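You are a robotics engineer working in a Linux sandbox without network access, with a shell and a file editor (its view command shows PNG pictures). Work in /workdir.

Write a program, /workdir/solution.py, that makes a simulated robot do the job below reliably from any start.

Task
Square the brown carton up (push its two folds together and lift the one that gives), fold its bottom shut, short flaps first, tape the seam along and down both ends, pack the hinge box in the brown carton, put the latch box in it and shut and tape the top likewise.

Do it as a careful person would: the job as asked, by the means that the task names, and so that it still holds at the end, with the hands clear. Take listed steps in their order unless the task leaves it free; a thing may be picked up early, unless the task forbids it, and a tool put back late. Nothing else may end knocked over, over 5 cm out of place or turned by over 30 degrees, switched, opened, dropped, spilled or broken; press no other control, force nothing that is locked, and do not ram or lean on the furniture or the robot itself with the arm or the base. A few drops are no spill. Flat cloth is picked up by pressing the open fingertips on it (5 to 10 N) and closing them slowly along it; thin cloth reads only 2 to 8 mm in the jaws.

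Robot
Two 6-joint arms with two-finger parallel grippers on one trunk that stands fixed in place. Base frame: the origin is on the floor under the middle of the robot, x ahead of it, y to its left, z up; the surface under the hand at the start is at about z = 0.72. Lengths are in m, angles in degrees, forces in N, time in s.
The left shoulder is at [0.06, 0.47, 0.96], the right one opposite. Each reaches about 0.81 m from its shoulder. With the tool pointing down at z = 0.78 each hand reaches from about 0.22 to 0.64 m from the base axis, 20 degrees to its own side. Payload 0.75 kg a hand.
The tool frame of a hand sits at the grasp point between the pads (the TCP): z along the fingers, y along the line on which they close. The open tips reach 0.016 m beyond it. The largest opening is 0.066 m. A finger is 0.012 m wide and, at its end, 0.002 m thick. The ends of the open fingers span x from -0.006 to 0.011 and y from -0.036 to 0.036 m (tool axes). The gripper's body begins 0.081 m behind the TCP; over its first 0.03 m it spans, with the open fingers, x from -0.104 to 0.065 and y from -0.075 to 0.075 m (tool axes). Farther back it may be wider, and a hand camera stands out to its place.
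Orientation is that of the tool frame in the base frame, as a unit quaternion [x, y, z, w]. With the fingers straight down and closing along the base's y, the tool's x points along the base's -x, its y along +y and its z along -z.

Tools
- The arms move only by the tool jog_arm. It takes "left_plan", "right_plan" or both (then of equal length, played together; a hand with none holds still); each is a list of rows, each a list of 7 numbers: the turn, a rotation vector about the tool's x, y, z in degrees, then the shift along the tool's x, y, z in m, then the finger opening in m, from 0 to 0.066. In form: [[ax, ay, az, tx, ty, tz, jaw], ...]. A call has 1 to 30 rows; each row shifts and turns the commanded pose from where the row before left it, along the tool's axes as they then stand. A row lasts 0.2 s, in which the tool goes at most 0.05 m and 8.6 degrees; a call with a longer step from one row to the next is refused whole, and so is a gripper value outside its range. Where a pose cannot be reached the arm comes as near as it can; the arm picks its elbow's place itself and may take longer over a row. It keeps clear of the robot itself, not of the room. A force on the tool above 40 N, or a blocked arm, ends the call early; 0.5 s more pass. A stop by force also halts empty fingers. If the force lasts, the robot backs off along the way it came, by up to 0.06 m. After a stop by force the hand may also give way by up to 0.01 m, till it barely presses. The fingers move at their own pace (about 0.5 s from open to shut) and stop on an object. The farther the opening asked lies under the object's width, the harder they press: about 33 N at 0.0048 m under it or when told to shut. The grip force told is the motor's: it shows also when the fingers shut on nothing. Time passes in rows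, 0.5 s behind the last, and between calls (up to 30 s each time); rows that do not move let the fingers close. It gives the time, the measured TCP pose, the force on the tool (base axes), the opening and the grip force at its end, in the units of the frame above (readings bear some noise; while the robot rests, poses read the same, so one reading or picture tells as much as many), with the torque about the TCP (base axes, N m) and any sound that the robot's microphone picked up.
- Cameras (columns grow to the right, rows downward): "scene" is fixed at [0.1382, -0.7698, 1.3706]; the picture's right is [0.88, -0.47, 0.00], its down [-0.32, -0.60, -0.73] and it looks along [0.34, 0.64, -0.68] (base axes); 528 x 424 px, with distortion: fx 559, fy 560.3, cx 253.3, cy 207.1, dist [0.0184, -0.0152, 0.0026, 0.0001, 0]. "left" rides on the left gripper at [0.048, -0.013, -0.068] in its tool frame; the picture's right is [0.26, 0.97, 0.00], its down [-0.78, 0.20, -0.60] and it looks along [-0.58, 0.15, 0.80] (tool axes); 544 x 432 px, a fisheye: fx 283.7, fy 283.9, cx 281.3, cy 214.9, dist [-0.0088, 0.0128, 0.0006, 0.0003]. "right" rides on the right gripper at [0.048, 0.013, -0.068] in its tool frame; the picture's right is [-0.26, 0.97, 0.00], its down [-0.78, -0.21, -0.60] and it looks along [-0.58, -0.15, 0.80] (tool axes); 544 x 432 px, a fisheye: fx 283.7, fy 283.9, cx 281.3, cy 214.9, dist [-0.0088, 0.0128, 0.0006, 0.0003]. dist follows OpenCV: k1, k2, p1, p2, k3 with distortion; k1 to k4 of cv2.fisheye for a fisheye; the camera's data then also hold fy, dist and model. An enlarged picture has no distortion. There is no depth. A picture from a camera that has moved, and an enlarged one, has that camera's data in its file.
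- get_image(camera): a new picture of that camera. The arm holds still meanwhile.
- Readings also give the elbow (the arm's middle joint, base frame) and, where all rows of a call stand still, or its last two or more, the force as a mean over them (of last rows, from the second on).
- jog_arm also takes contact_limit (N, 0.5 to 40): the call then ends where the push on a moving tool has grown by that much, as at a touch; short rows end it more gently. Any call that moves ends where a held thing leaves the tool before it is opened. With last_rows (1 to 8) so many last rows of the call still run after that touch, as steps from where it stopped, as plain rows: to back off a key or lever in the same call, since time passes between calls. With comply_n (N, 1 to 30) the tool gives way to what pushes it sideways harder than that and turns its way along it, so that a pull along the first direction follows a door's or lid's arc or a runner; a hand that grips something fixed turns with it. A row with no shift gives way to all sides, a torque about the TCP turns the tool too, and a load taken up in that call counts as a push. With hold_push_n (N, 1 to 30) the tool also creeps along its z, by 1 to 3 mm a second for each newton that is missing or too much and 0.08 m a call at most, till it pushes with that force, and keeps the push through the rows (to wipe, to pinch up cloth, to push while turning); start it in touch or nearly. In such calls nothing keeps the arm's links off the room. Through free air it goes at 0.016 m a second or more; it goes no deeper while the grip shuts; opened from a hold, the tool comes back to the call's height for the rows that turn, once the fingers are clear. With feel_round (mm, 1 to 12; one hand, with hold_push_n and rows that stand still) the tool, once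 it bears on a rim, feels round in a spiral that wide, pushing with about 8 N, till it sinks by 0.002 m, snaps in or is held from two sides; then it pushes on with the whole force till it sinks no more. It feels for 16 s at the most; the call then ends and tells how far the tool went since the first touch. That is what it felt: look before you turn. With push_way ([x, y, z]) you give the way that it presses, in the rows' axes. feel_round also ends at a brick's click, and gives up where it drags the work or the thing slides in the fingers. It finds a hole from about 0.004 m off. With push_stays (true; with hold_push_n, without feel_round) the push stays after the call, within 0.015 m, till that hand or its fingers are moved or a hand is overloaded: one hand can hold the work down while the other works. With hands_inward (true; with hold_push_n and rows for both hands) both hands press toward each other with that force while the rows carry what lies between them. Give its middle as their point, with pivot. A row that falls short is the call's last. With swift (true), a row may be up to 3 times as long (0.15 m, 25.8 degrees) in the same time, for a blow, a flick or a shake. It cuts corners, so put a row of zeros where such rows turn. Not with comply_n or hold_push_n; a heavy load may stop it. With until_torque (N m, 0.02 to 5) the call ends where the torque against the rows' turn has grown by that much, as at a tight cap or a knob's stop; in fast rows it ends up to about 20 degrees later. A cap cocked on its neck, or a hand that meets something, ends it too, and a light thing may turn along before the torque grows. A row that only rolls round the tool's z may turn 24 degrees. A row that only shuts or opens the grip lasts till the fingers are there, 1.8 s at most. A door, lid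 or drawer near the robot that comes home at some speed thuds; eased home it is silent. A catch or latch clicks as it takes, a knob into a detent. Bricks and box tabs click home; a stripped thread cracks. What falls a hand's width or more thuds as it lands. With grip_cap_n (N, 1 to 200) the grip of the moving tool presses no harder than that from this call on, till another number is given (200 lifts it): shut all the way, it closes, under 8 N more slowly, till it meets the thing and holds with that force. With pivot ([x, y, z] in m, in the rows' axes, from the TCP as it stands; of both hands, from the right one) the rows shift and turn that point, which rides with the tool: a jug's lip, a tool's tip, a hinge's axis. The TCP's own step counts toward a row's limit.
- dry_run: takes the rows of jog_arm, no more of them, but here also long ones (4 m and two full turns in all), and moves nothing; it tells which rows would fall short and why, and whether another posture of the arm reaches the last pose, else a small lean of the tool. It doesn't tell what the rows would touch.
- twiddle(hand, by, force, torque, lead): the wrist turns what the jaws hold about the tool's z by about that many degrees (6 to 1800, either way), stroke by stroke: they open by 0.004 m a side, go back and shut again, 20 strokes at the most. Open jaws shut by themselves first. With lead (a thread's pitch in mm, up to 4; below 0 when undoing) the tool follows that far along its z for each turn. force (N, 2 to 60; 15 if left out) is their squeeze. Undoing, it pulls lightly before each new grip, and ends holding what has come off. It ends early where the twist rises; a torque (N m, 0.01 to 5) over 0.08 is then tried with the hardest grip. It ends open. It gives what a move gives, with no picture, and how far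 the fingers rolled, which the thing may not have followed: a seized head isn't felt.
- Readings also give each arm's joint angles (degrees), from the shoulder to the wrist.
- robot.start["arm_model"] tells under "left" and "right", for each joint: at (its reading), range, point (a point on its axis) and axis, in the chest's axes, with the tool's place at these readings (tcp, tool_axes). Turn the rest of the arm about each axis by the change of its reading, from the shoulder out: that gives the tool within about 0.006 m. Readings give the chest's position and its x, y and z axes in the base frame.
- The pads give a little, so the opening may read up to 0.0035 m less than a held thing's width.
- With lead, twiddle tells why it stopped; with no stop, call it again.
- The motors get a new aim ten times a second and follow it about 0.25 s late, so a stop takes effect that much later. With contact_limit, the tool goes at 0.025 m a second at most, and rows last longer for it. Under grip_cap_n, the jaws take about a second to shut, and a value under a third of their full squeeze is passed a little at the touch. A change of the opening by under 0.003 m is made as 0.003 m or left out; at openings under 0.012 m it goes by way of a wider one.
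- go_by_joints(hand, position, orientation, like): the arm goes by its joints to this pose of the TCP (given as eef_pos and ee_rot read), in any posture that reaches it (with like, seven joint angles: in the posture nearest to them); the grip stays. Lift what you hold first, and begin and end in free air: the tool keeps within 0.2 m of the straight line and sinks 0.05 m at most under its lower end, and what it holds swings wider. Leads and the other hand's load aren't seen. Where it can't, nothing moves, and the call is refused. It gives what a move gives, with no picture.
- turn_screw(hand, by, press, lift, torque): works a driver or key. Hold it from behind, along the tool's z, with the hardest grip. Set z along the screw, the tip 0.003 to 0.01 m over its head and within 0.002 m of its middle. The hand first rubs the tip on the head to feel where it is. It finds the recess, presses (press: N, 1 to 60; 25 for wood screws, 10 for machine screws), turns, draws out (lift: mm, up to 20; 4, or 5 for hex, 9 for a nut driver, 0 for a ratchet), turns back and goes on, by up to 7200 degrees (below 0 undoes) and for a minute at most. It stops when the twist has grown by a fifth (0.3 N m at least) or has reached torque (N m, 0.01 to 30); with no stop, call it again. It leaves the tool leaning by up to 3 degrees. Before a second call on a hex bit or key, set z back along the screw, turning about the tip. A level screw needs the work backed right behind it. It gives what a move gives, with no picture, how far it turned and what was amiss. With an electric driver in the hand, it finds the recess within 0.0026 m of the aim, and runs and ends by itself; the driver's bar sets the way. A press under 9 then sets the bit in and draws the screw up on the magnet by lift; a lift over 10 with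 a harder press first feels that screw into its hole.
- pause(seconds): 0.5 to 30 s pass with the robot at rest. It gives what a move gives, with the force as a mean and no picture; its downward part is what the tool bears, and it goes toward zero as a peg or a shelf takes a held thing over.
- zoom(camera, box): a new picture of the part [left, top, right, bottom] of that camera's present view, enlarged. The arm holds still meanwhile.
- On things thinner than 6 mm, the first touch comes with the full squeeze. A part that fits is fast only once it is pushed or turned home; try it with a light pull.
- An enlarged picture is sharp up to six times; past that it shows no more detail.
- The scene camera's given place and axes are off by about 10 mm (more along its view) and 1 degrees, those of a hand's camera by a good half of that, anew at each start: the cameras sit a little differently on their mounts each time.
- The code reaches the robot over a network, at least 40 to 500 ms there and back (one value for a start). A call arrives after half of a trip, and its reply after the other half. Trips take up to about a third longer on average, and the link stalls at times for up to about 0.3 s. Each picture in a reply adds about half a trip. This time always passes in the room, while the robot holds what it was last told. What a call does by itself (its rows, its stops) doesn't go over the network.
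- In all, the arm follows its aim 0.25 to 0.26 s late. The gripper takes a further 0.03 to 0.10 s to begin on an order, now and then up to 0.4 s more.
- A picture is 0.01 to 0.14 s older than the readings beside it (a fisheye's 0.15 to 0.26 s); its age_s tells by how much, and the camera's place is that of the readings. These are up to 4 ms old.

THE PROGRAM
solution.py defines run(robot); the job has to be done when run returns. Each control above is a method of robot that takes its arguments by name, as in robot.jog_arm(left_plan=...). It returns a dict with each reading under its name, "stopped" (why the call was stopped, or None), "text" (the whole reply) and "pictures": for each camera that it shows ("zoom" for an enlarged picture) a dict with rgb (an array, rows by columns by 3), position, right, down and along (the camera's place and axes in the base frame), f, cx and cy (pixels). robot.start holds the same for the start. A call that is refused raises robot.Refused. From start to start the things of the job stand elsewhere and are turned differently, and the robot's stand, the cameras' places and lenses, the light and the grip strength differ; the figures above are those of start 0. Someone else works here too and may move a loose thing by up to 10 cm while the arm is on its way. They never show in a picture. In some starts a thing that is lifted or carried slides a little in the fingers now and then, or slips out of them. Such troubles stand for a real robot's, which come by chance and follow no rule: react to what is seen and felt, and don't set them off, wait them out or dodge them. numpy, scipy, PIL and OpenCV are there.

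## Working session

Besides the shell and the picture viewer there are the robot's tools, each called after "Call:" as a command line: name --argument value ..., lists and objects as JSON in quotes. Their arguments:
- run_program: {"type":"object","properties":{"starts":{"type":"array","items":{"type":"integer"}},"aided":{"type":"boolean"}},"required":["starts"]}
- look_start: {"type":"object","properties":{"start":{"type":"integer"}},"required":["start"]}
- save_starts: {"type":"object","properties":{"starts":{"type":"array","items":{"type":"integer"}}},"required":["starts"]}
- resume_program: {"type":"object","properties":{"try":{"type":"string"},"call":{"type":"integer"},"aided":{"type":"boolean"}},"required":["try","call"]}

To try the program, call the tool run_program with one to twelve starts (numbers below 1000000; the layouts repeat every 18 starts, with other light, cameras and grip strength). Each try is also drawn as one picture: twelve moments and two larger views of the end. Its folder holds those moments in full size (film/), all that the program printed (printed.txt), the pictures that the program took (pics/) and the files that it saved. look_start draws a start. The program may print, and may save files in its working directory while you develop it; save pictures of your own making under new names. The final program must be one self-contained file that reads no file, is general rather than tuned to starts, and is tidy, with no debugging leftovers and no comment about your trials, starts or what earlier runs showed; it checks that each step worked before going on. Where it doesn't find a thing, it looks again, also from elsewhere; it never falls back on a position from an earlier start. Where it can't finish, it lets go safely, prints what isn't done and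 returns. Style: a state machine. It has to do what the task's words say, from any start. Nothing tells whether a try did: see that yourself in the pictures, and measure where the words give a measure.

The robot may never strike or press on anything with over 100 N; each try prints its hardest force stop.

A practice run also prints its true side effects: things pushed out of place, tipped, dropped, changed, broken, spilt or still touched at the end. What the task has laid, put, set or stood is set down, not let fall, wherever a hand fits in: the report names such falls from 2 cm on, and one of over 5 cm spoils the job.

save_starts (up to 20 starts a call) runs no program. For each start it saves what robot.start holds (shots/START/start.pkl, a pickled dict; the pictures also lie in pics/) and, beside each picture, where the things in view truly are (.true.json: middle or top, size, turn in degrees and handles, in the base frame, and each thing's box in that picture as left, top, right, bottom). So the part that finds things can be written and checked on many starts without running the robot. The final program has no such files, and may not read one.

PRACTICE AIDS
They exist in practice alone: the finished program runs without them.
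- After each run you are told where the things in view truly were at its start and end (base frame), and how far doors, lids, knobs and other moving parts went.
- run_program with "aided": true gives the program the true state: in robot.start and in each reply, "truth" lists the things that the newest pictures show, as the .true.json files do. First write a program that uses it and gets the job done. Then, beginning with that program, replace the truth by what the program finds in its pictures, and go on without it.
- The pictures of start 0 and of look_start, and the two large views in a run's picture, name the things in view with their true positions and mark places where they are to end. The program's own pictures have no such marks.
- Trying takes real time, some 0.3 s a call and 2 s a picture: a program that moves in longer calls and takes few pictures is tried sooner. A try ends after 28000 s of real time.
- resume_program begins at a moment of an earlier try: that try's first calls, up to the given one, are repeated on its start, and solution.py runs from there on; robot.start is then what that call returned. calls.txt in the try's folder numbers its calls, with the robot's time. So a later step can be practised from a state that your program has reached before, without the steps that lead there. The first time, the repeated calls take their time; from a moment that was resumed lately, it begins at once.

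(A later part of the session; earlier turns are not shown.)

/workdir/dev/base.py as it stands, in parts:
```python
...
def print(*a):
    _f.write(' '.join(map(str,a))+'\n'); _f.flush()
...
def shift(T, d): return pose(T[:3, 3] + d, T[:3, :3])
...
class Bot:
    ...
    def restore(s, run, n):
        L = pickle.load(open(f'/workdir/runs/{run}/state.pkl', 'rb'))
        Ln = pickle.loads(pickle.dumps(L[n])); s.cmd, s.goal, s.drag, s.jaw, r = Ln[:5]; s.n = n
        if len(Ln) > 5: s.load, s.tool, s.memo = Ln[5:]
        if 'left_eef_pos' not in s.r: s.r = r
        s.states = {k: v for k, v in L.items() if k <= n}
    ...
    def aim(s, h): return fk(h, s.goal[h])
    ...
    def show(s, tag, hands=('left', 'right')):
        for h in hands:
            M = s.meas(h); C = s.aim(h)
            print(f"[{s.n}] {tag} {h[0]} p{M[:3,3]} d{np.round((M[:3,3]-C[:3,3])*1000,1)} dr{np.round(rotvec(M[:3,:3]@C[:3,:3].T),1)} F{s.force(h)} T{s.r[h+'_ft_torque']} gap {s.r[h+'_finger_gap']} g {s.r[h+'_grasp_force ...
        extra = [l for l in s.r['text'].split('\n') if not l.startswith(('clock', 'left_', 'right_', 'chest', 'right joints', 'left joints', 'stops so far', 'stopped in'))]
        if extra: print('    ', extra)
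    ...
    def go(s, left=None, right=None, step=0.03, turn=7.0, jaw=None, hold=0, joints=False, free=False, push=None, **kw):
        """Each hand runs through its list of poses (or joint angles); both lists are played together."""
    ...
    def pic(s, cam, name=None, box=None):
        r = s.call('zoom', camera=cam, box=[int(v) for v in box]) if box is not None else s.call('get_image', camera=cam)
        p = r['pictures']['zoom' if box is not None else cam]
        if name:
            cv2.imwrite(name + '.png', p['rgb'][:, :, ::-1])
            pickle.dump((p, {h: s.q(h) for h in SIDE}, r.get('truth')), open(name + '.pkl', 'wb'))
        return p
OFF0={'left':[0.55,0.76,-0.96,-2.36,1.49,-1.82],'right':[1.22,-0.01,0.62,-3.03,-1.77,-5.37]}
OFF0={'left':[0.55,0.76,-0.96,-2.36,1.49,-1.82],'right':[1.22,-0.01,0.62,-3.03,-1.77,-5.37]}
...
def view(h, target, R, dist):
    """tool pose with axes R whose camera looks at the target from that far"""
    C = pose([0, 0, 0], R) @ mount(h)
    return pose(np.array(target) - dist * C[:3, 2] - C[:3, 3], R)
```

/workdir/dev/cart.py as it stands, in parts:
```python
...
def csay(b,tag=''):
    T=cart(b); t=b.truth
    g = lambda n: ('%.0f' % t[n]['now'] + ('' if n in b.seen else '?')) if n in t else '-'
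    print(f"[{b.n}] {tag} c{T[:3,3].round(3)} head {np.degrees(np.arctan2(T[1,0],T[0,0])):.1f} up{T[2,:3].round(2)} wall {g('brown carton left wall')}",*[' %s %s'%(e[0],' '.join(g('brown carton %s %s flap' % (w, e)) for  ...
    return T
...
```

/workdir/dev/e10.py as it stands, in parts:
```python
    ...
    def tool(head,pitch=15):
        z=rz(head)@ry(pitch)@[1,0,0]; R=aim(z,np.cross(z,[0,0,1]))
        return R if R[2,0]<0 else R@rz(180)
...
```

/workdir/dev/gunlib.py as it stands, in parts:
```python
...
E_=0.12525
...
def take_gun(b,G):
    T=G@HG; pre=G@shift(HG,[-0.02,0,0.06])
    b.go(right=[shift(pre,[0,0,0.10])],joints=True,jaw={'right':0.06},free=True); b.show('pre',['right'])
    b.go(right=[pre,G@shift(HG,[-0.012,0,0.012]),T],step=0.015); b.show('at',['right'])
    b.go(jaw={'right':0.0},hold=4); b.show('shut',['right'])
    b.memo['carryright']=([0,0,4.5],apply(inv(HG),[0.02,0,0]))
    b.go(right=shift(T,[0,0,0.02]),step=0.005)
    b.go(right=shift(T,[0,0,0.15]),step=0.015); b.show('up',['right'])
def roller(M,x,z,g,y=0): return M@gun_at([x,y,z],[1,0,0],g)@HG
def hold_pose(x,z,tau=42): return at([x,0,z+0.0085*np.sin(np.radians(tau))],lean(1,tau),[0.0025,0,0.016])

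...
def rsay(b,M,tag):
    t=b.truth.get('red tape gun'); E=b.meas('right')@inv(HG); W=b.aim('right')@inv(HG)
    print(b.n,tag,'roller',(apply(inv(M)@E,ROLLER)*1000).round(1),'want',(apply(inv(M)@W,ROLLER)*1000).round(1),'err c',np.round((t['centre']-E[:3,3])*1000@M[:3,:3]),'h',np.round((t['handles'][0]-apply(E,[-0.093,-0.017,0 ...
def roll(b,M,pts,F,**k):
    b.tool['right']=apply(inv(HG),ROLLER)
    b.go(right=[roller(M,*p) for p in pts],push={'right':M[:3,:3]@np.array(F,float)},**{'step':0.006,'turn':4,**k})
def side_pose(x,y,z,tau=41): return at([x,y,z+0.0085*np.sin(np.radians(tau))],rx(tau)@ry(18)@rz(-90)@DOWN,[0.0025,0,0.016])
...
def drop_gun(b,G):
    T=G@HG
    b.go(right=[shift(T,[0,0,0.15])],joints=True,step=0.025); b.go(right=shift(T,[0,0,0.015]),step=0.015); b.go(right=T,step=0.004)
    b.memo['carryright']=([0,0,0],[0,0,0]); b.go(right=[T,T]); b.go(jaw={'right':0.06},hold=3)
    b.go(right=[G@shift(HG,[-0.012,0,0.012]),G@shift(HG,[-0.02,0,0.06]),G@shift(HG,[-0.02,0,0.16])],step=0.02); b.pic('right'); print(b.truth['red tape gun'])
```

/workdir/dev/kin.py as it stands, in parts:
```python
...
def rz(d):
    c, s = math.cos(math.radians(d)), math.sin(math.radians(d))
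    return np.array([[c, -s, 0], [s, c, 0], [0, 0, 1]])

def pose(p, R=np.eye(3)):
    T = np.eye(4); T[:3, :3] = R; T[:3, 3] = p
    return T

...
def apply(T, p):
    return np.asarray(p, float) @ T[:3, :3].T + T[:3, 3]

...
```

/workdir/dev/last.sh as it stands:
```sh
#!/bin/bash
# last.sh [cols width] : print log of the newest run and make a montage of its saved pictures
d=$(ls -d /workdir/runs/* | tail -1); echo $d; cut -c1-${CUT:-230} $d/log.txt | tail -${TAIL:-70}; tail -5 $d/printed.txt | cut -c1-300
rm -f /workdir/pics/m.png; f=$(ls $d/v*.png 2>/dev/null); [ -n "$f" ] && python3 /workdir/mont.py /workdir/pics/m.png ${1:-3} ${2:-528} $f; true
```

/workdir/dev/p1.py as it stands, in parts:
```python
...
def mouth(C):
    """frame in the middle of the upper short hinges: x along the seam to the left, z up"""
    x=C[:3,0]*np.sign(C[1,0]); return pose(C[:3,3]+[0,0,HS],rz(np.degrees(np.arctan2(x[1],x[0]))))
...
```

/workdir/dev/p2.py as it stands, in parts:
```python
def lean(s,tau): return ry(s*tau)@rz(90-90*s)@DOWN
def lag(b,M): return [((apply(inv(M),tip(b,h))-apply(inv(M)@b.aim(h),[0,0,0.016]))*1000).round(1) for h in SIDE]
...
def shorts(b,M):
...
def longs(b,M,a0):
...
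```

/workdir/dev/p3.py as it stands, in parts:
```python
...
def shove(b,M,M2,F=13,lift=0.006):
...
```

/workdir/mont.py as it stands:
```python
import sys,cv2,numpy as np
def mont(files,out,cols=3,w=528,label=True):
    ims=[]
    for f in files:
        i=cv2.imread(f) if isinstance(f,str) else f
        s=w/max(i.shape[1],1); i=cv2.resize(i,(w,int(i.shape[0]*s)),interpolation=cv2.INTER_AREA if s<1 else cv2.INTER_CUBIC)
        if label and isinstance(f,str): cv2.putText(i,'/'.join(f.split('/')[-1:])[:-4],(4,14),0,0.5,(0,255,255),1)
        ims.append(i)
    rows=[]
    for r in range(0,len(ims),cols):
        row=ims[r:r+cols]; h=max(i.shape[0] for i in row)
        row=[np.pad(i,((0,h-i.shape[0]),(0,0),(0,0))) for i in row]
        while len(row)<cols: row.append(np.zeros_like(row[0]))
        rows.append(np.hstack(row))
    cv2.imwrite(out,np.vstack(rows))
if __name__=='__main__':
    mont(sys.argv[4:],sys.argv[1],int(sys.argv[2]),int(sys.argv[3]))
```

Call:
resume_program --try "051_start0" --call 147 --aided true

```text
start 0: the program ran to its end; ended at 473 s after 72 calls; force stops 0; side effects: none; picture: runs/054_start0/film.png
truly, at the start (base frame, m): brown carton middle [0.32, -0.135, 0.722], turned -90.0 degrees; hinge box middle [0.394, 0.201, 0.734], turned -170.0 degrees; brown carton inside top [0.28, -0.135, 0.798], turned -90.0 degrees; latch box middle [0.444, 0.1, 0.737], turned 175.0 degrees; brown carton left wall middle [0.32, -0.1, 0.728], turned to 2.0 degrees (shut 90.0, open 0.0); brown carton left top flap middle [0.4, -0.1, 0.728], turned to 0.0 degrees (shut 90.0, open 0.0); brown carton left bottom flap middle [0.24, -0.1, 0.728], turned to 0.0 degrees (shut 90.0, open 0.0); brown carton front top flap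 middle [0.404, -0.135, 0.722], turned to 0.0 degrees (shut 90.0, open 0.0); brown carton front bottom flap middle [0.236, -0.135, 0.722], turned to 0.0 degrees (shut 90.0, open 0.0); brown carton back wall middle [0.32, -0.285, 0.731], turned to 178.0 degrees (shut 90.0, open 0.0); brown carton back top flap middle [0.404, -0.285, 0.731], turned to 0.0 degrees (shut 90.0, open 0.0); brown carton back bottom flap middle [0.236, -0.285, 0.731], turned to 0.0 degrees (shut 90.0, open 0.0); brown carton right wall middle [0.32, -0.32, 0.724], turned to 2.0 degrees (shut 90.0, open 0.0); brown carton right top flap middle [0.4, -0.32, 0.724], turned to -0.0 degrees (shut 90.0, open 0.0); brown carton right bottom flap middle [0.24, -0.32, 0.724], turned to -0.0 degrees (shut 90.0, open 0.0); leaflet middle [0.699, -0.21, 0.853], turned -90.0 degrees
truly, at the end (base frame, m): brown carton middle [0.428, 0.015, 0.767], turned -93.0 degrees; brown carton inside top [0.351, 0.019, 0.728], turned -93.0 degrees; latch box middle [0.358, 0.019, 0.768], turned 177.0 degrees; brown carton front top flap middle [0.456, 0.013, 0.839], turned to -47.4 degrees (shut 90.0, open 0.0); brown carton right top flap middle [0.346, -0.093, 0.847], turned to -0.0 degrees (shut 90.0, open 0.0); brown carton left top flap middle [0.357, 0.13, 0.847], turned to 0.0 degrees (shut 90.0, open 0.0); brown carton back top flap middle [0.247, 0.024, 0.839], turned to -47.2 degrees (shut 90.0, open 0.0); brown carton back wall middle [0.274, 0.022, 0.767], turned to 90.3 degrees (shut 90.0, open 0.0); brown carton right wall middle [0.345, -0.093, 0.767], turned to 89.7 degrees (shut 90.0, open 0.0); brown carton left wall middle [0.357, 0.13, 0.767], turned to 89.7 degrees (shut 90.0, open 0.0);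 brown carton front bottom flap middle [0.39, 0.017, 0.722], turned to 90.0 degrees (shut 90.0, open 0.0); brown carton back bottom flap middle [0.313, 0.02, 0.722], turned to 90.0 degrees (shut 90.0, open 0.0); brown carton right bottom flap middle [0.347, -0.055, 0.725], turned to 89.7 degrees (shut 90.0, open 0.0); brown carton left bottom flap middle [0.355, 0.092, 0.725], turned to 89.7 degrees (shut 90.0, open 0.0); red tape gun middle [0.432, -0.543, 0.749], turned 8.0 degrees; leaflet middle [0.699, -0.21, 0.853], turned -90.0 degrees
truly, parts that move: brown carton left wall turns from 90 (shut) to 0 (open) degrees: 2 at the start, 2 to 89.9 on the way, 89.7 at the end; brown carton left top flap turns from 90 (shut) to 0 (open) degrees: 0 at the start, 0 to 0 on the way, 0 at the end; brown carton left bottom flap turns from 90 (shut) to 0 (open) degrees: 0 at the start, 0 to 90.3 on the way, 89.7 at the end; brown carton front top flap turns from 90 (shut) to 0 (open) degrees: 0 at the start, -83.4 to 1.2 on the way, -47.4 at the end; brown carton front bottom flap turns from 90 (shut) to 0 (open) degrees: 0 at the start, 0 to 90.2 on the way, 90 at the end; brown carton back wall turns from 90 (shut) to 0 (open) degrees: 178 at the start, 90.2 to 178 on the way, 90.3 at the end; brown carton back top flap turns from 90 (shut) to 0 (open) degrees: 0 at the start, -84.3 to 0.8 on the way, -47.2 at the end; brown carton back bottom flap turns from 90 (shut) to 0 (open) degrees: 0 at the start, 0 to 90.3 on the way, 90 at the end
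```

```bash
cd /workdir/dev; TAIL=100 ./last.sh 2 | sed -e 's/wall 90  b 90 90 90 90 //' | cut -c1-150
```

```text
/workdir/runs/054_start0
[148] start c[ 0.329 -0.113  0.841] head 126.0 up[-0. -0. -1.]  t - -0 1 - FL [ 4. -5. -2.] FR [ 1.  1. -8.] 
[152] squeezed c[ 0.33  -0.112  0.842] head 125.7 up[ 0.  0. -1.]  t - -0 1 - FL [-9. 21.  1.] FR [11. -6.  1.] 
[-0.6 -1.2  1.2] [-0.3  0.5 -1.4]
[154] moved c[0.35  0.017 0.847] head 91.2 up[-0. -0. -1.]  t - -0 1 - FL [-10.  16.   0.] FR [ 9. -3. -4.] 
[-3.   0.3  1.2] [-2.8 -2.4 -0.8]
[158] off c[0.35  0.019 0.841] head 90.5 up[ 0. -0. -1.]  t 0 -0 1 - FL [ 1. -2. -7.] FR [ 1.  1. -6.] 
[161] squeezed c[0.352 0.019 0.842] head 89.9 up[-0.  0. -1.]  t 0 -0 1 - FL [-7. 19.  0.] FR [ -9. -18.   1.] 
[ 0.3 -1.7 -0.1] [ 0.5 -1.6  1.2]
[163] moved c[ 0.35  -0.13   0.848] head 130.9 up[ 0.01 -0.03 -1.  ]  t 0 -0 1 - FL [-11.  21.   0.] FR [ -5. -11.   1.] 
[-0.6 -0.9  1. ] [-0.5  0.3 -1.7]
[167] off c[ 0.35  -0.129  0.841] head 131.5 up[ 0. -0. -1.]  t 0 -0 1 - FL [ 0. -1. -7.] FR [ 2.  1. -6.] 
[170] squeezed c[ 0.349 -0.13   0.842] head 131.5 up[ 0.01  0.   -1.  ]  t 0 -0 1 - FL [-12.  21.  -0.] FR [18. -4. -0.] 
[-0.5  0.5  0.9] [-0.6  0.9 -0.9]
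[172] moved c[0.35  0.018 0.848] head 90.7 up[ 0.01 -0.   -1.  ]  t 0 -0 1 - FL [-9. 16.  1.] FR [12. -2. -4.] 
[-2.5 -0.2  2.7] [-2.6 -2.3 -0.3]
[176] off c[0.35  0.019 0.841] head 89.7 up[ 0. -0. -1.]  t 0 -0 1 - FL [ 2. -2. -7.] FR [-1.  1. -7.] 
[177] pre l p[0.3519 0.1719 0.8358] d[ 0.6 -3.1 -0.5] dr[-0.5  0.5 -0.1] F[1.1 0.2 4.4] T[-0.15, 0.16, -0.21] gap 0.0 g 26.1 q[ 28.  20. 125.  79.  41
[177] pre r p[ 0.3516 -0.1393  0.8307] d[ 1.9 -1.7  2.2] dr[ 0.3 -0.   0.1] F[-4.9 -1.7  6.3] T[-0.32, 0.01, -0.04] gap 0.0657 g 0.0 q[ 25.  37. 125. 
[179] squeezed c[0.355 0.018 0.842] head 89.1 up[-0. -0. -1.]  t 0 -0 1 - FL [-6. 17.  4.] FR [ -8. -16.   8.] 
[ 0.  -1.5  0.3] [-1.2 -3.  -0.8]
[180] -50 c[0.343 0.018 0.873] head 88.3 up[-0.02  0.76 -0.65]  t 0 -0 1 - FL [-2. 14.  4.] FR [ -7. -16.   6.] 
[ 0.3 -3.   2.6] [-1.1 -2.4 -0.3] -49.3
[181] -90 c[0.337 0.018 0.816] head 89.3 up[-0.  1. -0.]  t 0 -0 1 - FL [ 1. 11.  6.] FR [ -5. -14.   7.] 
[ 0.4 -1.7  3.6] [-1.  -3.3  0.4] -89.8
[183] -130 c[0.336 0.017 0.82 ] head 91.4 up[-0.05  0.77  0.63]  t 0 -0 1 - FL [ 0.  8. -8.] FR [ -2. -10.  -9.] 
[ 0.2  1.4 -3.2] [-1.1 -2.8 -0.6] -129.4
[184] -172 c[0.351 0.016 0.788] head 89.3 up[-0.04  0.14  0.99]  t 0 -0 1 - FL [ 0. 10.  5.] FR [  3. -11.   3.] 
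[-0.6  0.2  1.4] [-1.7 -3.9  0.3] -171.9
[185] -180 c[0.352 0.018 0.767] head 89.2 up[ 0. -0.  1.]  t 0 -0 1 - FL [-7. 16.  6.] FR [ -6. -15.   8.] 
[0.  1.2 0.8] [-0.4 -2.6  1.6] 180.0
[186] free c[0.352 0.018 0.767] head 89.1 up[-0.  0.  1.]  t 0 -0 1 - FL [ 7. -4. -9.] FR [  6.   3. -10.] 
[188] end c[0.352 0.018 0.767] head 89.1 up[0. 0. 1.]  t 0 -0 1 1 FL [ 1. -1. -8.] FR [ 1. -0. -7.] 
[190] in c[0.352 0.018 0.768] head 89.1 up[ 0.   -0.01  1.  ]  t 0 -0 1 -0 FL [ 2. -1.  5.] FR [0. 1. 5.] 
[191] spread c[0.352 0.017 0.767] head 86.1 up[-0. -0.  1.]  t 0 -0 -82 -81 FL [-17.   9.   8.] FR [ 5.  3. 10.] 
[ -5.6   8.7 -10.4] [-2.1 -7.4 -5.8]
[192] held c[0.352 0.017 0.767] head 86.1 up[-0. -0.  1.]  t 0 -0 -83 -84 FL [-12.   5.   6.] FR [4. 3. 7.] 
[193] off c[0.351 0.018 0.767] head 87.2 up[-0. -0.  1.]  t 0 -0 -47 -47 FL [ 2.  1. -7.] FR [ 0.  2. -6.] 
[194] end c[0.351 0.018 0.767] head 87.2 up[-0. -0.  1.]  t 0 -0 -47 -47 FL [ 2.  1. -7.] FR [ 0.  2. -6.] 
[199] grip l p[0.3442 0.357  0.7475] d[1.6 0.  0.3] dr[ 0.1 -0.4  0. ] F[-2.   1.1  7.3] T[0.1, 0.44, 0.08] gap 0.0476 g 33.5 q[ 26.  20. 140. -42.  1
[201] over l p[0.365  0.0184 0.9196] d[-3.7  0.8 -7.5] dr[ 1.1  0.  -0.1] F[-7.7 14.4 -4.1] T[-0.24, -0.16, -0.09] gap 0.0476 g 33.0 q[ 60.  36.  64. 
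{'name': 'hinge box', 'centre': [0.353, 0.019, 0.906], 'size': [0.09, 0.048, 0.028], 'yaw': 177.0, 'tilt': 1, 'foot_top_z': [0.892, 0.921]}
[202] in l p[0.3653 0.0195 0.768 ] d[-3.4  1.9 -6.6] dr[ 1.  -0.  -0.3] F[ 1.3 -1.8  2.1] T[0.21, 0.16, 0.09] gap 0.0476 g 32.4 q[ 60.  48.  73. -15. 
[203] down l p[0.365  0.0206 0.7506] d[-3.7  2.9 -4. ] dr[ 1.1 -0.1 -0.3] F[-4.9  8.   5.9] T[0.19, 0.09, 0.1] gap 0.0476 g 33.5 q[ 60.  50.  74. -16.
{'name': 'hinge box', 'centre': [0.353, 0.02, 0.738], 'size': [0.09, 0.048, 0.028], 'yaw': 177.0, 'tilt': 1, 'foot_top_z': [0.723, 0.753]}
[203] down c[0.351 0.018 0.767] head 87.2 up[-0.  0.  1.]  t 0 -0 -47 -47 FL [-5.  8.  6.] FR [ 5.  4. -1.] 
{'name': 'hinge box', 'centre': [0.353, 0.02, 0.737], 'size': [0.09, 0.048, 0.028], 'yaw': 177.0, 'tilt': 0, 'foot_top_z': [0.723, 0.751]}
[207] packed c[0.351 0.018 0.767] head 87.2 up[-0. -0.  1.]  t 0 -0 -47 -47 FL [ 1.  0. -6.] FR [ 3.  3. -1.] 
[211] grip l p[0.4706 0.3543 0.7538] d[-0.9 -0.7  0.7] dr[-0.2  0.  -0.1] F[-5.4  0.5  5.6] T[0.03, -0.4, 0.01] gap 0.0445 g 33.3 q[ 18.  30. 114. -10
[213] over l p[0.3596 0.0201 0.9272] d[-0.1  2.  -6. ] dr[ 0.7 -0.2  0. ] F[-7.8 16.4 -4. ] T[-0.3, -0.06, -0.08] gap 0.0445 g 32.8 q[ 61.  35.  65. -
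{'name': 'latch box', 'centre': [0.358, 0.02, 0.91], 'size': [0.115, 0.045, 0.034], 'yaw': 177.0, 'tilt': 1, 'foot_top_z': [0.893, 0.928]}
[214] in l p[0.3595 0.0205 0.8035] d[-0.2  2.5 -5.2] dr[ 1.1 -0.2  0.1] F[ 1.6 -1.9  2.5] T[0.24, 0.16, 0.07] gap 0.0445 g 33.3 q[ 61.  44.  74. -15. 
[215] down l p[0.3594 0.02   0.7854] d[-0.3  1.9 -3.2] dr[ 1.  -0.2 -0.1] F[ 1.1 -2.1  6.2] T[0.21, 0.43, 0.02] gap 0.0445 g 33.1 q[ 61.  45.  74. -15
{'name': 'latch box', 'centre': [0.358, 0.019, 0.769], 'size': [0.115, 0.045, 0.034], 'yaw': 177.0, 'tilt': 1, 'foot_top_z': [0.751, 0.787]}
[215] down c[0.351 0.018 0.767] head 87.2 up[-0. -0.  1.]  t 0 -0 -47 -47 FL [ 1. -2.  6.] FR [ 2.  2. -0.] 
{'name': 'latch box', 'centre': [0.358, 0.019, 0.768], 'size': [0.115, 0.045, 0.034], 'yaw': 177.0, 'tilt': 0, 'foot_top_z': [0.751, 0.785]}
[219] packed c[0.351 0.018 0.767] head 87.2 up[-0.  0.  1.]  t 0 -0 -47 -47 FL [ 1. -1. -6.] FR [3. 2. 0.] 
```

```bash
cd /workdir/runs; for r in 042 043 047 048; do echo "== $r"; sed -n '/^def run/,$p' ${r}_start0/solution.py; done; cut -c1-150 048_start0/log.txt | tail -32
```

```text
== 042
def run(robot):
    b=Bot(robot,OFF0); b.restore('041_start0',81); b.pic('scene'); M=mouth(csay(b,'start'))
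    b.go(left=[shift(M@hold_pose(0.085,0.07),[0,0,0.04]),M@hold_pose(0.085,0.065)],right=[shift(b.aim('right'),[0,-0.1,0.05])],joints=True,jaw={'left':0.056},free=True)
    b.go(left=M@hold_pose(0.085,0.009),step=0.01,push={'left':[0,0,-14]}); csay(b,'hold'); print(lag(b,M))
    take_gun(b,pose([0.354,-0.556,0.749],rz(10)))
    b.go(right=[roller(M,-E_-0.07,0.02,-30)],joints=True,step=0.02); b.show('near',['right'])
    b.go(right=[roller(M,-E_-0.03,-0.045,-35)],step=0.01); b.pic('scene','v1'); gunsay(b,'pre'); csay(b)
    zoomat(b,'v2',apply(M,[-E_-0.03,0,-0.03]),50); b.pic('right','v3'); b.pic('left','v4')
== 043
def run(robot):
    b=Bot(robot,OFF0); b.restore('042_start0',85); b.pic('scene'); M=mouth(csay(b,'start'))
    slide_gun(b,pose([0.354,-0.556,0.749],rz(10)),pose([0.43,-0.54,0.749],rz(10)))
    take_gun(b,gun_true(b))
    b.go(right=[roller(M,-E_-0.07,0.02,-30)],joints=True,step=0.02); b.show('near',['right'])
    b.go(right=[roller(M,-E_-0.03,-0.045,-35)],step=0.01); b.pic('scene','v1'); gunsay(b,'pre'); csay(b)
    zoomat(b,'v2',apply(M,[-E_-0.03,0,-0.03]),50); b.pic('right','v3')
== 047
def run(robot):
    b=Bot(robot,OFF0); b.restore('043_start0',101); b.pic('scene'); M=mouth(csay(b,'start'))
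    b.load['right']=np.zeros(3); b.memo['carryright']=([0,0,4.5],apply(inv(HG),[0.02,0,0]))
    roll(b,M,[(-E_-0.006,-0.033,-38)],[0,0,0])
    for f in (1,2,3,4):
        roll(b,M,[(-E_,-0.033,-38)],[f,0,0],step=0.002); rsay(b,M,f)
    roll(b,M,[(-E_,-0.011,-38)],[3,0,0],step=0.004); rsay(b,M,'up')
    for f in (4,5,6,7,8):
        roll(b,M,[(-E_,-0.011,-38)],[f,0,0],step=0.002); rsay(b,M,f)
    zoomat(b,'v1',apply(M,[-0.13,0,-0.02]),44)
    for p,F in [((-E_,0.003,-33),[5,0,2]),((-0.121,0.013,-25),[4,0,-1]),((-0.11,0.017,-18),[3,0,-5]),((-0.098,0.017,-10),[2,0,-6]),((-0.06,0.017,0),[2,0,-6])]:
        roll(b,M,[p],F); rsay(b,M,p)
    zoomat(b,'v2',apply(M,[-0.10,0,-0.01]),60)
== 048
def run(robot):
    b=Bot(robot,OFF0); b.restore('043_start0',101); b.pic('scene'); M=mouth(csay(b,'start'))
    b.load['right']=np.zeros(3); b.memo['carryright']=([0,0,4.5],apply(inv(HG),[0.02,0,0]))
    b.go(left=[M@hold_pose(0.085,0.03),M@hold_pose(0.08,0.07),M@hold_pose(0.02,0.07)],push={'left':[0,0,0]},step=0.015)
    b.go(left=M@hold_pose(0.02,0.007),step=0.01,push={'left':[0,0,-16]}); csay(b,'hold')
    def seq(L):
        for p,F in L: roll(b,M,p if isinstance(p,list) else [p],F); rsay(b,M,p[-1] if isinstance(p,list) else p)
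    seq([((-E_-0.004,-0.052,-38),[0,0,0]),((-E_,-0.052,-38),[7,0,0]),((-E_,-0.008,-38),[7.5,0,0]),([(-E_-0.001,0.004,-34),(-0.121,0.016,-28),(-0.112,0.020,-22),(-0.103,0.019,-18)],[0,0,0]),((-0.102,0.017,-18),[0,0,-6]),((-0.055,0.017,-3),[1,0,-6])])
    zoomat(b,'v1',apply(M,[-0.10,0,-0.01]),60)
    b.go(left=[M@hold_pose(0.02,0.015),M@hold_pose(0.03,0.05)],push={'left':[0,0,0]},step=0.008); csay(b,'off')
    b.go(left=M@side_pose(0.04,-0.052,0.04),jaw={'left':0},joints=True,free=True)
    b.go(left=M@side_pose(0.04,-0.052,0.005),step=0.008,push={'left':[0,0,-18]}); csay(b,'side'); print(lag(b,M))
    seq([([(0.03,0.017,18),(0.102,0.017,34)],[1,0,-6]),([(0.113,0.019,40),(0.123,0.014,46),(E_+0.003,0.002,52),(E_+0.001,-0.010,55)],[0,0,0]),((E_,-0.011,55),[-7,0,0]),((E_,-0.052,57),[-7.5,0,0])])
    b.pic('scene','v2'); b.pic('left','v3')
    seq([((E_,-0.054,48),[-4,0,0]),((E_,-0.054,42),[-4,0,0]),((E_+0.003,-0.054,35),[-4,0,0]),((E_+0.015,-0.056,35),[0,0,0]),((E_+0.04,-0.05,40),[0,0,0])])
    b.pic('left','v4')
[102] start c[ 0.328 -0.117  0.841] head 126.0 up[-0.  0. -1.] wall 90  b 90 90 90 90  t 0 -0 1 - FL [-2.  2. 21.] FR [ 0. -0. -0.]  ['taken']
[104] hold c[ 0.331 -0.117  0.841] head 125.9 up[-0. -0. -1.] wall 90  b 90 90 90 90  t 0 -0 1 - FL [-4.  7. 29.] FR [-1. -0. -0.]  
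105 (-0.12925, -0.052, -38) roller [-133.1    0.4  -53.1] want [-129.3   -0.   -52. ] err c [ 2. -3.  2.] h [ 3. -1.  3.] gap 0.0217 T [ 0.07 -0.04  0
106 (-0.12525, -0.052, -38) roller [-128.8    1.2  -54.9] want [-125.3   -0.   -52. ] err c [ 2. -3.  2.] h [ 2. -0.  2.] gap 0.0217 T [0.04 0.58 0.28
107 (-0.12525, -0.008, -38) roller [-126.7    2.6  -11.7] want [-125.3   -0.    -8. ] err c [ 1. -3.  2.] h [4. 0. 4.] gap 0.0218 T [-0.11  0.97 -0.3 
108 (-0.103, 0.019, -18) roller [-105.     0.8   17.9] want [-103.    0.   19.] err c [ 2. -3.  2.] h [ 4. -0.  2.] gap 0.0217 T [ 0.17 -0.27  0.21] c
109 (-0.102, 0.017, -18) roller [-106.1    0.7   14.9] want [-102.    0.   17.] err c [ 3. -4.  1.] h [ 3. -1.  1.] gap 0.0218 T [ 0.22 -0.63  0.19] c
110 (-0.055, 0.017, -3) roller [-57.2   0.2  15.9] want [-55.   0.  17.] err c [ 4. -4.  1.] h [ 2. -1.  1.] gap 0.0217 T [-0.25 -0.25  0.  ] c [ -3. 
[113] off c[ 0.33  -0.117  0.841] head 125.7 up[-0. -0. -1.] wall 90  b 91 91 90 90  t 0 -0 1 - FL [ 2. -5. -5.] FR [-2. -3. -4.]  
[116] side c[ 0.327 -0.12   0.841] head 125.7 up[-0. -0. -1.] wall 90  b 90 90 90 90  t 0 -0 4 - FL [-0.  6. 32.] FR [-2. -2. -4.]  
[array([ 2.4,  2.4, -4.1]), array([ 0.1,  1.5, -0.4])]
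118 (0.102, 0.017, 34) roller [91.4 -3.8 16.1] want [102.  -0.  17.] err c [ 2. -4. -0.] h [ 6. -2. -3.] gap 0.0218 T [-0.01  0.59  0.18] c [ -2.   4.
119 (0.12625, -0.01, 55) roller [122.6  -0.  -13.8] want [126.3  -0.  -10. ] err c [ 2. -4. -3.] h [ 3. -3. -3.] gap 0.0217 T [ 0.08 -0.57  0.23] c [ 
120 (0.12525, -0.011, 55) roller [118.6   1.  -16.3] want [125.3  -0.  -11. ] err c [ 2. -5. -4.] h [ 1. -2. -1.] gap 0.0218 T [ 0.21 -0.82 -0.22] c [
121 (0.12525, -0.052, 57) roller [117.2  -0.6 -56.7] want [125.3  -0.  -52. ] err c [ 1. -5. -5.] h [-0. -2. -0.] gap 0.0218 T [ 0.17 -0.78 -0.3 ] c [
124 (0.12525, -0.054, 48) roller [114.8   0.4 -60.3] want [125.3  -0.  -54. ] err c [ 2. -5. -5.] h [ 0. -2. -0.] gap 0.022 T [-0.07 -0.3  -0.13] c [ 
125 (0.12525, -0.054, 42) roller [116.6   0.8 -58.3] want [125.3  -0.  -54. ] err c [ 2. -5. -5.] h [-0. -2. -0.] gap 0.022 T [ 0.04 -0.15 -0.25] c [ 
126 (0.12825, -0.054, 35) roller [123.1   0.5 -55.9] want [128.3  -0.  -54. ] err c [ 3. -5. -4.] h [-0. -1. -0.] gap 0.022 T [ 0.01 -0.29 -0.23] c [ 
127 (0.14024999999999999, -0.056, 35) roller [132.9   0.7 -61.5] want [140.3  -0.  -56. ] err c [ 3. -4. -5.] h [ 0. -2. -1.] gap 0.022 T [-0.03 -0.28
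128 (0.16525, -0.05, 40) roller [159.4  -0.5 -55.9] want [165.3  -0.  -50. ] err c [ 2. -5. -5.] h [-0. -2. -1.] gap 0.022 T [ 0.05 -0.52  0.18] c [ -
```

```bash
cd /workdir/dev; cat >> p3.py <<'EOF'
def tape(b,M,G,dy=0.004):
    b.tool['left']=(0,0,0.016)
    b.go(left=[M@hold_pose(0.06,0.14),M@hold_pose(0.02,0.075)],joints=True,jaw={'left':0.066},free=True)
    b.go(left=M@hold_pose(0.02,0.007),step=0.01,push={'left':[0,0,-14]}); M=mouth(csay(b,'hold')); print(lag(b,M))
    take_gun(b,G); M=M@pose([0,dy,0])
    b.go(right=[roller(M,-E_-0.06,0.03,-30)],joints=True,step=0.02); b.show('near',['right'])
    def seq(L):
        for p,F in L: roll(b,M,p if isinstance(p,list) else [p],F); rsay(b,M,p[-1] if isinstance(p,list) else p)
    seq([([(-E_-0.02,-0.035,-38),(-E_-0.002,-0.035,-38)],[0,0,0]),((-E_,-0.035,-38),[7,0,0]),((-E_,-0.008,-38),[7.5,0,0]),([(-E_-0.001,0.004,-34),(-0.121,0.016,-28),(-0.112,0.020,-22),(-0.103,0.019,-18)],[0,0,0]),((-0.102,0.017,-18),[0,0,-6]),((-0.055,0.017,-3),[1,0,-6])])
    b.go(left=[M@hold_pose(0.02,0.015),M@hold_pose(0.03,0.05)],push={'left':[0,0,0]},step=0.008); csay(b,'off')
    b.go(left=M@side_pose(0.04,-0.056,0.04),jaw={'left':0},joints=True,free=True)
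    b.go(left=M@side_pose(0.04,-0.056,0.007),step=0.008,push={'left':[0,0,-12]}); csay(b,'side'); print(lag(b,M))
    seq([([(-0.01,0.017,8)],[1,0,-6]),([(0.03,0.017,18)],[1,0,-6]),([(0.07,0.017,27)],[1,0,-6]),([(0.102,0.017,34)],[1,0,-6]),([(0.113,0.019,40),(0.123,0.014,46),(E_+0.003,0.002,52),(E_+0.001,-0.010,52)],[0,0,0]),((E_,-0.011,52),[-7,0,0]),((E_,-0.035,52),[-7.5,0,0])])
    seq([([(E_,-0.035,52),(E_+0.015,-0.035,48)],[0,0,0]),([(E_+0.035,0.0,30),(E_+0.035,0.05,10),(E_+0.03,0.11,0)],[0,0,0])])
    b.go(left=[b.aim('left')]*2+[shift(b.aim('left'),[0.02,0.05,0.08])],push={'left':[0,0,0]})
    drop_gun(b,G); b.pic('scene','v%d'%b.n); return mouth(csay(b,'taped'))
EOF
cat > x1.py <<'EOF'
def run(robot):
    b=Bot(robot,OFF0); b.restore('054_start0',219); b.pic('scene'); M=mouth(csay(b,'start'))
    A=pose([0.35,-0.13,M[2,3]],rz(132))
    shorts(b,M); b.pic('scene'); M=mouth(csay(b,'start')); longs(b,M,-50); b.pic('scene'); M=mouth(csay(b,'start'))
    M=shove(b,M,A)
    tape(b,M,pose([0.432,-0.543,0.749],rz(8)))
    b.go(left=view('left',apply(M,[0.03,0,0]),lean(1,25)@rz(90),0.25),joints=True,jaw={'left':0.066}); b.pic('left','v%d'%b.n)
EOF
./mk.sh cam.py cart.py p1.py p2.py gunlib.py p3.py x1.py
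```

```text
(no output)
```

Call:
resume_program --try "054_start0" --call 219 --aided true

```text
start 0: the program crashed; ended at 651 s after 66 calls; force stops 0; side effects: none; picture: runs/055_start0/film.png
truly, at the start (base frame, m): brown carton middle [0.32, -0.135, 0.722], turned -90.0 degrees; hinge box middle [0.394, 0.201, 0.734], turned -170.0 degrees; brown carton inside top [0.28, -0.135, 0.798], turned -90.0 degrees; latch box middle [0.444, 0.1, 0.737], turned 175.0 degrees; brown carton left wall middle [0.32, -0.1, 0.728], turned to 2.0 degrees (shut 90.0, open 0.0); brown carton left top flap middle [0.4, -0.1, 0.728], turned to 0.0 degrees (shut 90.0, open 0.0); brown carton left bottom flap middle [0.24, -0.1, 0.728], turned to 0.0 degrees (shut 90.0, open 0.0); brown carton front top flap middle [0.404, -0.135, 0.722], turned to 0.0 degrees (shut 90.0, open 0.0); brown carton front bottom flap middle [0.236, -0.135, 0.722], turned to 0.0 degrees (shut 90.0, open 0.0); brown carton back wall middle [0.32, -0.285, 0.731], turned to 178.0 degrees (shut 90.0, open 0.0); brown carton back top flap middle [0.404, -0.285, 0.731], turned to 0.0 degrees (shut 90.0, open 0.0); brown carton back bottom flap middle [0.236, -0.285, 0.731], turned to 0.0 degrees (shut 90.0, open 0.0); brown carton right wall middle [0.32, -0.32, 0.724], turned to 2.0 degrees (shut 90.0, open 0.0); brown carton right top flap middle [0.4, -0.32, 0.724], turned to -0.0 degrees (shut 90.0, open 0.0); brown carton right bottom flap middle [0.24, -0.32, 0.724], turned to -0.0 degrees (shut 90.0, open 0.0); leaflet middle [0.699, -0.21, 0.853], turned -90.0 degrees
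truly, at the end (base frame, m): brown carton middle [0.41, -0.081, 0.767], turned -47.0 degrees; latch box middle [0.358, -0.128, 0.768], turned -138.0 degrees; brown carton front top flap middle [0.382, -0.107, 0.813], turned to 90.3 degrees (shut 90.0, open 0.0); brown carton left top flap middle [0.304, -0.079, 0.809], turned to 90.0 degrees (shut 90.0, open 0.0); brown carton left wall middle [0.278, -0.051, 0.767], turned to 90.1 degrees (shut 90.0, open 0.0); red tape gun middle [0.436, -0.542, 0.749], turned 7.0 degrees; brown carton back top flap middle [0.325, -0.159, 0.813], turned to 90.2 degrees (shut 90.0, open 0.0); brown carton right top flap middle [0.404, -0.187, 0.809], turned to 90.1 degrees (shut 90.0, open 0.0); brown carton back wall middle [0.297, -0.185, 0.767], turned to 89.9 degrees (shut 90.0, open 0.0); brown carton right wall middle [0.43, -0.215, 0.767], turned to 90.1 degrees (shut 90.0, open 0.0); brown carton right bottom flap middle [0.404, -0.187, 0.725], turned to 89.7 degrees (shut 90.0, open 0.0); leaflet middle [0.699, -0.21, 0.853], turned -90.0 degrees; masking tape middle [0.73, -0.68, 0.732], turned -74.0 degrees
truly, parts that move: brown carton left wall turns from 90 (shut) to 0 (open) degrees: 2 at the start, 2 to 90.1 on the way, 90.1 at the end; brown carton left top flap turns from 90 (shut) to 0 (open) degrees: 0 at the start, 0 to 144.4 on the way, 90 at the end; brown carton left bottom flap turns from 90 (shut) to 0 (open) degrees: 0 at the start, 0 to 90.3 on the way, 89.7 at the end; brown carton front top flap turns from 90 (shut) to 0 (open) degrees: 0 at the start, -83.4 to 91.7 on the way, 90.3 at the end; brown carton front bottom flap turns from 90 (shut) to 0 (open) degrees: 0 at the start, 0 to 90.2 on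 the way, 90 at the end; brown carton back wall turns from 90 (shut) to 0 (open) degrees: 178 at the start, 89.9 to 178 on the way, 89.9 at the end; brown carton back top flap turns from 90 (shut) to 0 (open) degrees: 0 at the start, -64.7 to 91.7 on the way, 90.2 at the end; brown carton back bottom flap turns from 90 (shut) to 0 (open) degrees: 0 at the start, 0 to 90.3 on the way, 90 at the end
Traceback (most recent call last):
  File "solution.py", line 574, in run
    b.go(left=view('left',apply(M,[0.03,0,0]),lean(1,25)@rz(90),0.25),joints=True,jaw={'left':0.066}); b.pic('left','v%d'%b.n)
    ~~~~^^^^^^^^^^^^^^^^^^^^^^^^^^^^^^^^^^^^^^^^^^^^^^^^^^^^^^^^^^^^^^^^^^^^^^^^^^^^^^^^^^^^^^^^^^^^^
  File "solution.py", line 172, in go
    if b.ndim == 1: way[h] = lambda t, h=h, a=a, b=b: a + (b - a) * t
       ^^^^^^
AttributeError: 'NoneType' object has no attribute 'ndim'
```

```bash
cd /workdir/dev; TAIL=100 ./last.sh 3 | sed -e 's/wall 90  b 90 90 90 90 //' | cut -c1-170
```

```text
/workdir/runs/055_start0
[220] start c[0.351 0.018 0.767] head 87.2 up[-0.  0.  1.]  t 0 -0 -47 -47 FL [ 1.  0. -8.] FR [ 3.  2. -0.] 
[221] pre l p[0.3581 0.1694 0.8777] d[-0.6 -0.9  1.7] dr[ 0.2 -0.3 -0.2] F[1.1 0.5 5.3] T[-0.04, 0.21, -0.2] gap 0.0 g 25.3 q[ 30.  14. 119.  58.  42.  74.] 
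[221] pre r p[ 0.3442 -0.1335  0.8776] d[ 0.4 -0.2  1.6] dr[-0.   0.1  0.3] F[ 2.4 -1.2  4. ] T[0.0, 0.15, 0.22] gap 0.0 g 24.8 q[ 37.  14. 120.  61.  35.  81.] 
[222] short 90 c[0.351 0.018 0.767] head 87.2 up[-0. -0.  1.]  t 99 100 -47 -47 FL [-5.  9.  8.] FR [-5. -9.  6.] 
[  5.4   0.2 -10.3] [ -4.8  -1.3 -10.3]
[223] short 145 c[0.351 0.018 0.767] head 87.2 up[-0.  0.  1.]  t 144 144 -47 -47 FL [-8. -1. 17.] FR [-4.  4. 15.] 
[ 1.4  2.7 -5.6] [-0.   0.9 -5. ]
[224] held c[0.351 0.018 0.767] head 87.2 up[-0.  0.  1.]  t 144 144 -47 -47 FL [-5. -2. 16.] FR [-4.  5. 16.] 
[ 1.1  2.6 -6.5] [-0.1  0.8 -5.1]
[225] back c[0.351 0.018 0.767] head 87.0 up[-0. -0.  1.]  t 86 86 -47 -47 FL [ 8. -8. -6.] FR [10.  8. -5.] 
[226] off c[0.351 0.018 0.767] head 87.0 up[-0. -0.  1.]  t 86 86 -47 -47 FL [ 3. -2. -6.] FR [ 7.  9. -3.] 
[227] start c[0.351 0.018 0.767] head 87.0 up[-0. -0.  1.]  t 86 86 -47 -47 FL [ 3. -2. -6.] FR [ 7.  9. -3.] 
[228] pre l p[0.4972 0.0208 0.8596] d[8.5 1.7 9.5] dr[-1.  -0.9  1.1] F[11.8 -6.3  8.6] T[0.1, 0.13, -0.15] gap 0.0 g 25.6 q[ 36.  54.  50.  37.  65. 113.] 
[228] pre r p[0.2006 0.0208 0.8529] d[-12.7   3.5   2.8] dr[ 0.3 -0.2  1. ] F[-8.5 -1.4 10.8] T[-0.19, -0.01, -0.04] gap 0.0 g 24.2 q[ 73.  22. 110.   9.  12. 155.] 
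[229] long 25 c[0.353 0.021 0.767] head 87.4 up[-0. -0.  1.]  t 86 86 35 34 FL [ 16. -12.  -0.] FR [-9. -8.  3.] 
[  1.    5.2 -11.6] [-2.9 -9.2 -6.3]
[230] long 60 c[0.353 0.021 0.767] head 87.4 up[-0. -0.  1.]  t 89 89 74 72 FL [14. -9.  1.] FR [-7. -3.  8.] 
[  4.5   5.7 -14.8] [ -3.8  -5.8 -12.5]
[231] long 91 c[0.353 0.021 0.767] head 87.4 up[-0. -0.  1.]  t 102 102 91 91 FL [ 1.  7. 27.] FR [-10. -12.  26.] 
[ 5.3  2.8 -4.9] [-1.8 -3.6 -2.5]
[234] back c[0.353 0.021 0.767] head 87.3 up[-0.  0.  1.]  t 87 87 53 53 FL [-11.   8.   0.] FR [ 8. 10. -5.] 
[235] off c[0.353 0.021 0.767] head 87.3 up[-0.  0.  1.]  t 87 87 53 53 FL [ 12. -10.  -2.] FR [ 6.  9. -4.] 
[236] start c[0.353 0.021 0.767] head 87.3 up[-0.  0.  1.]  t 87 87 53 53 FL [ 12. -10.  -2.] FR [ 6.  9. -4.] 
[239] squeezed c[0.354 0.021 0.768] head 86.9 up[-0.  0.  1.]  t 87 87 53 53 FL [-6. 15.  2.] FR [ -8. -18.   1.] 
[-0.2 -0.2 -1.9] [ 0.4 -2.2 -0.4]
[241] moved c[ 0.35  -0.129  0.77 ] head 130.6 up[ 0.02 -0.    1.  ]  t 87 87 53 53 FL [-10.  20.   1.] FR [ -5. -10.   1.] 
[-0.2 -1.5 -1.8] [-0.   0.2 -4.7]
[245] off c[ 0.351 -0.132  0.767] head 131.8 up[-0.  0.  1.] wall 90  b 90? 90 90 90  t 87 87 53 53 FL [ 0. -1. -7.] FR [ 1.  0. -6.] 
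[248] hold c[ 0.352 -0.134  0.767] head 132.0 up[-0. -0.  1.] wall 90  b 90? 90 90 90  t 90 90 90 90 FL [-5. 11. 30.] FR [ 4.  3. -3.] 
[array([ 0.4, -2.2, -6.4]), array([-1.3, -0.3,  1.9])]
[250] pre r p[ 0.3756 -0.5655  0.9078] d[ 2.   2.9 -2.5] dr[0.8 0.1 0.2] F[ 8.1 -5.  -2.8] T[0.07, -0.02, 0.27] gap 0.0603 g 0.1 q[-34. -10. 147.  77.  30.  73.] 
[251] at r p[ 0.3949 -0.5636  0.7506] d[1.4 2.  0.3] dr[ 0.5 -0.5  0. ] F[-4.7  1.7  5.4] T[-0.03, 0.03, 0.09] gap 0.0603 g 0.0 q[-31.  30. 146. 138.  42.   5.] 
[252] shut r p[ 0.3961 -0.5634  0.7505] d[2.6 2.2 0.2] dr[ 0.4 -0.5  0.1] F[-5.   2.4  8.3] T[0.0, 0.23, -0.01] gap 0.0217 g 33.1 q[-30.  30. 145. 138.  42.   5.] 
[254] up r p[ 0.395  -0.5635  0.8995] d[ 1.6  2.1 -0.8] dr[ 0.2 -0.1 -0.1] F[  1.8   0.2 -11. ] T[-0.28, 0.34, -0.23] gap 0.0217 g 32.6 q[-30.  -6. 145.  83.  26.  69.] 
[255] near r p[ 0.5518 -0.3656  0.9818] d[-0.5 -0.7  1. ] dr[ 0.1  0.2 -0.2] F[-11.2   0.9  -4.9] T[-0.05, -0.12, -0.28] gap 0.0217 g 32.7 q[ -6.  20.  93.  58.  64. -60.
256 (-0.12725, -0.035, -38) roller [-129.3   -0.5  -35.9] want [-127.3   -0.   -35. ] err c [ 3. -2.  2.] h [2. 0. 2.] gap 0.0217 T [0.03 0.01 0.3 ] c [ -0.  -4. -42.] 
      ~ 257 heard: rip
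257 (-0.12525, -0.035, -38) roller [-127.3    0.6  -36.5] want [-125.3   -0.   -35. ] err c [ 2. -3.  2.] h [3. 1. 3.] gap 0.0217 T [0.04 0.64 0.36] c [ -0.  -4. -42.] 
      ~ 258 heard: rip
258 (-0.12525, -0.008, -38) roller [-124.7    1.   -10.2] want [-125.3   -0.    -8. ] err c [ 1. -3.  1.] h [4. 1. 3.] gap 0.0218 T [-0.05  0.98 -0.34] c [ -1.  -4. -42.]
259 (-0.103, 0.019, -18) roller [-103.8    1.1   18.6] want [-103.    0.   19.] err c [ 2. -3.  1.] h [4. 0. 2.] gap 0.0217 T [-0.01 -0.3   0.26] c [ -1.  -3. -42.] 
      ~ 260 heard: rip
260 (-0.102, 0.017, -18) roller [-103.9    0.7   16.1] want [-102.    0.   17.] err c [ 3. -3.  0.] h [2. 0. 2.] gap 0.0217 T [ 0.09 -0.63  0.16] c [ -1.  -3. -42.] 
      ~ 261 heard: rip, rip, rip
261 (-0.055, 0.017, -3) roller [-56.   -0.3  16.2] want [-55.   0.  17.] err c [ 3. -3. -0.] h [3. 0. 1.] gap 0.0217 T [ 0.43 -0.42  0.15] c [ -1.  -4. -42.] 
[262] off c[ 0.353 -0.135  0.767] head 131.8 up[-0. -0.  1.] wall 90  b 90? 90 90 90  t 90 90 90 90 FL [  6. -14.  -5.] FR [8. 2. 4.] 
[265] side c[ 0.353 -0.136  0.767] head 131.8 up[-0.  0.  1.] wall 90  b 90? 90 90 90  t 90 90 90 90 FL [-15.  21.  25.] FR [4. 3. 1.] 
[array([ 4.1, -1. , -6.1]), array([-0.5,  1.4, -0.6])]
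      ~ 266 heard: rip, rip
266 (-0.01, 0.017, 8) roller [-12.1  -3.2  17.4] want [-10.   0.  17.] err c [ 3. -4. -1.] h [ 2. -0.  0.] gap 0.0217 T [-0.37 -0.15  0.1 ] c [ -2.  -3. -42.] 
      ~ 267 heard: rip, rip
267 (0.03, 0.017, 18) roller [22.7 -2.8 18. ] want [30.  0. 17.] err c [ 3. -3. -0.] h [ 3. -1. -1.] gap 0.0217 T [0.03 0.15 0.17] c [ -2.  -3. -42.] 
      ~ 268 heard: rip, rip
268 (0.07, 0.017, 27) roller [60.9 -2.8 17.5] want [70. -0. 17.] err c [ 2. -3. -1.] h [ 4. -2. -1.] gap 0.0217 T [0.05 0.41 0.17] c [ -2.  -3. -42.] 
      ~ 269 heard: rip, rip
269 (0.102, 0.017, 34) roller [94.3 -3.4 17.6] want [102.  -0.  17.] err c [ 2. -4. -1.] h [ 4. -2. -2.] gap 0.0217 T [0.03 0.38 0.14] c [ -2.  -3. -42.] 
270 (0.12625, -0.01, 52) roller [123.9  -1.5 -12.9] want [126.3  -0.  -10. ] err c [ 1. -4. -3.] h [ 2. -2. -3.] gap 0.0217 T [ 0.14 -0.18 -0.31] c [ -2.  -3. -42.] 
      ~ 271 heard: rip
271 (0.12525, -0.011, 52) roller [118.6   0.2 -14.6] want [125.3  -0.  -11. ] err c [ 1. -4. -4.] h [ 0. -2. -2.] gap 0.0218 T [ 0.12 -0.89 -0.24] c [ -2.  -3. -42.] 
      ~ 272 heard: rip, snap, rip
272 (0.12525, -0.035, 52) roller [116.1   0.9 -36.7] want [125.3  -0.  -35. ] err c [ 1. -3. -4.] h [-1. -3. -0.] gap 0.0218 T [ 0.11 -0.65 -0.35] c [ -3.  -3. -42.] 
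273 (0.14024999999999999, -0.035, 48) roller [131.6  -0.6 -38.7] want [140.3  -0.  -35. ] err c [ 2. -3. -5.] h [-0. -2. -1.] gap 0.0218 T [-0.03 -0.04 -0.14] c [ -3.  -3
      ~ 274 heard: snap
275 (0.15525, 0.11, 0) roller [152.4  -0.9 105.8] want [155.2   0.  110. ] err c [ 6. -3. -3.] h [ 2. -1. -2.] gap 0.0218 T [ 0.1   0.03 -0.02] c [ -3.  -3. -42.] 
{'name': 'red tape gun', 'centre': [0.436, -0.542, 0.749], 'size': [0.307, 0.125, 0.058], 'yaw': 7.0, 'tilt': 0, 'foot_top_z': [0.72, 0.778], 'handles': [[0.345, -0.57, 0
[285] taped c[ 0.354 -0.133  0.767] head 132.8 up[-0. -0.  1.] wall 90  b 90? 90 90? 90?  t 90 90 90 90 FL [ 5. -6. -3.] FR [ 2.  1. -7.] 
    ~~~~^^^^^^^^^^^^^^^^^^^^^^^^^^^^^^^^^^^^^^^^^^^^^^^^^^^^^^^^^^^^^^^^^^^^^^^^^^^^^^^^^^^^^^^^^^^^^
  File "solution.py", line 172, in go
    if b.ndim == 1: way[h] = lambda t, h=h, a=a, b=b: a + (b - a) * t
       ^^^^^^
AttributeError: 'NoneType' object has no attribute 'ndim'
```

```bash
cd /workdir; ls runs/055_start0/pics | tail -5; python3 - <<'EOF'
import cv2,glob
from mont import mont
a=cv2.imread('runs/055_start0/film.png'); print(a.shape)
f=sorted(glob.glob('runs/055_start0/v*.png')); print(f)
i=cv2.imread(f[-1]); 
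mont([cv2.resize(i[120:330,80:340],None,fx=3,fy=3,interpolation=cv2.INTER_CUBIC),a[600:,640:]],'pics/m.png',2,700)
EOF
```

```text
301_left.png
344_right.json
344_right.png
345_scene.json
345_scene.png
(1000, 1280, 3)
['runs/055_start0/v284.png', 'runs/055_start0/v3.png']
```

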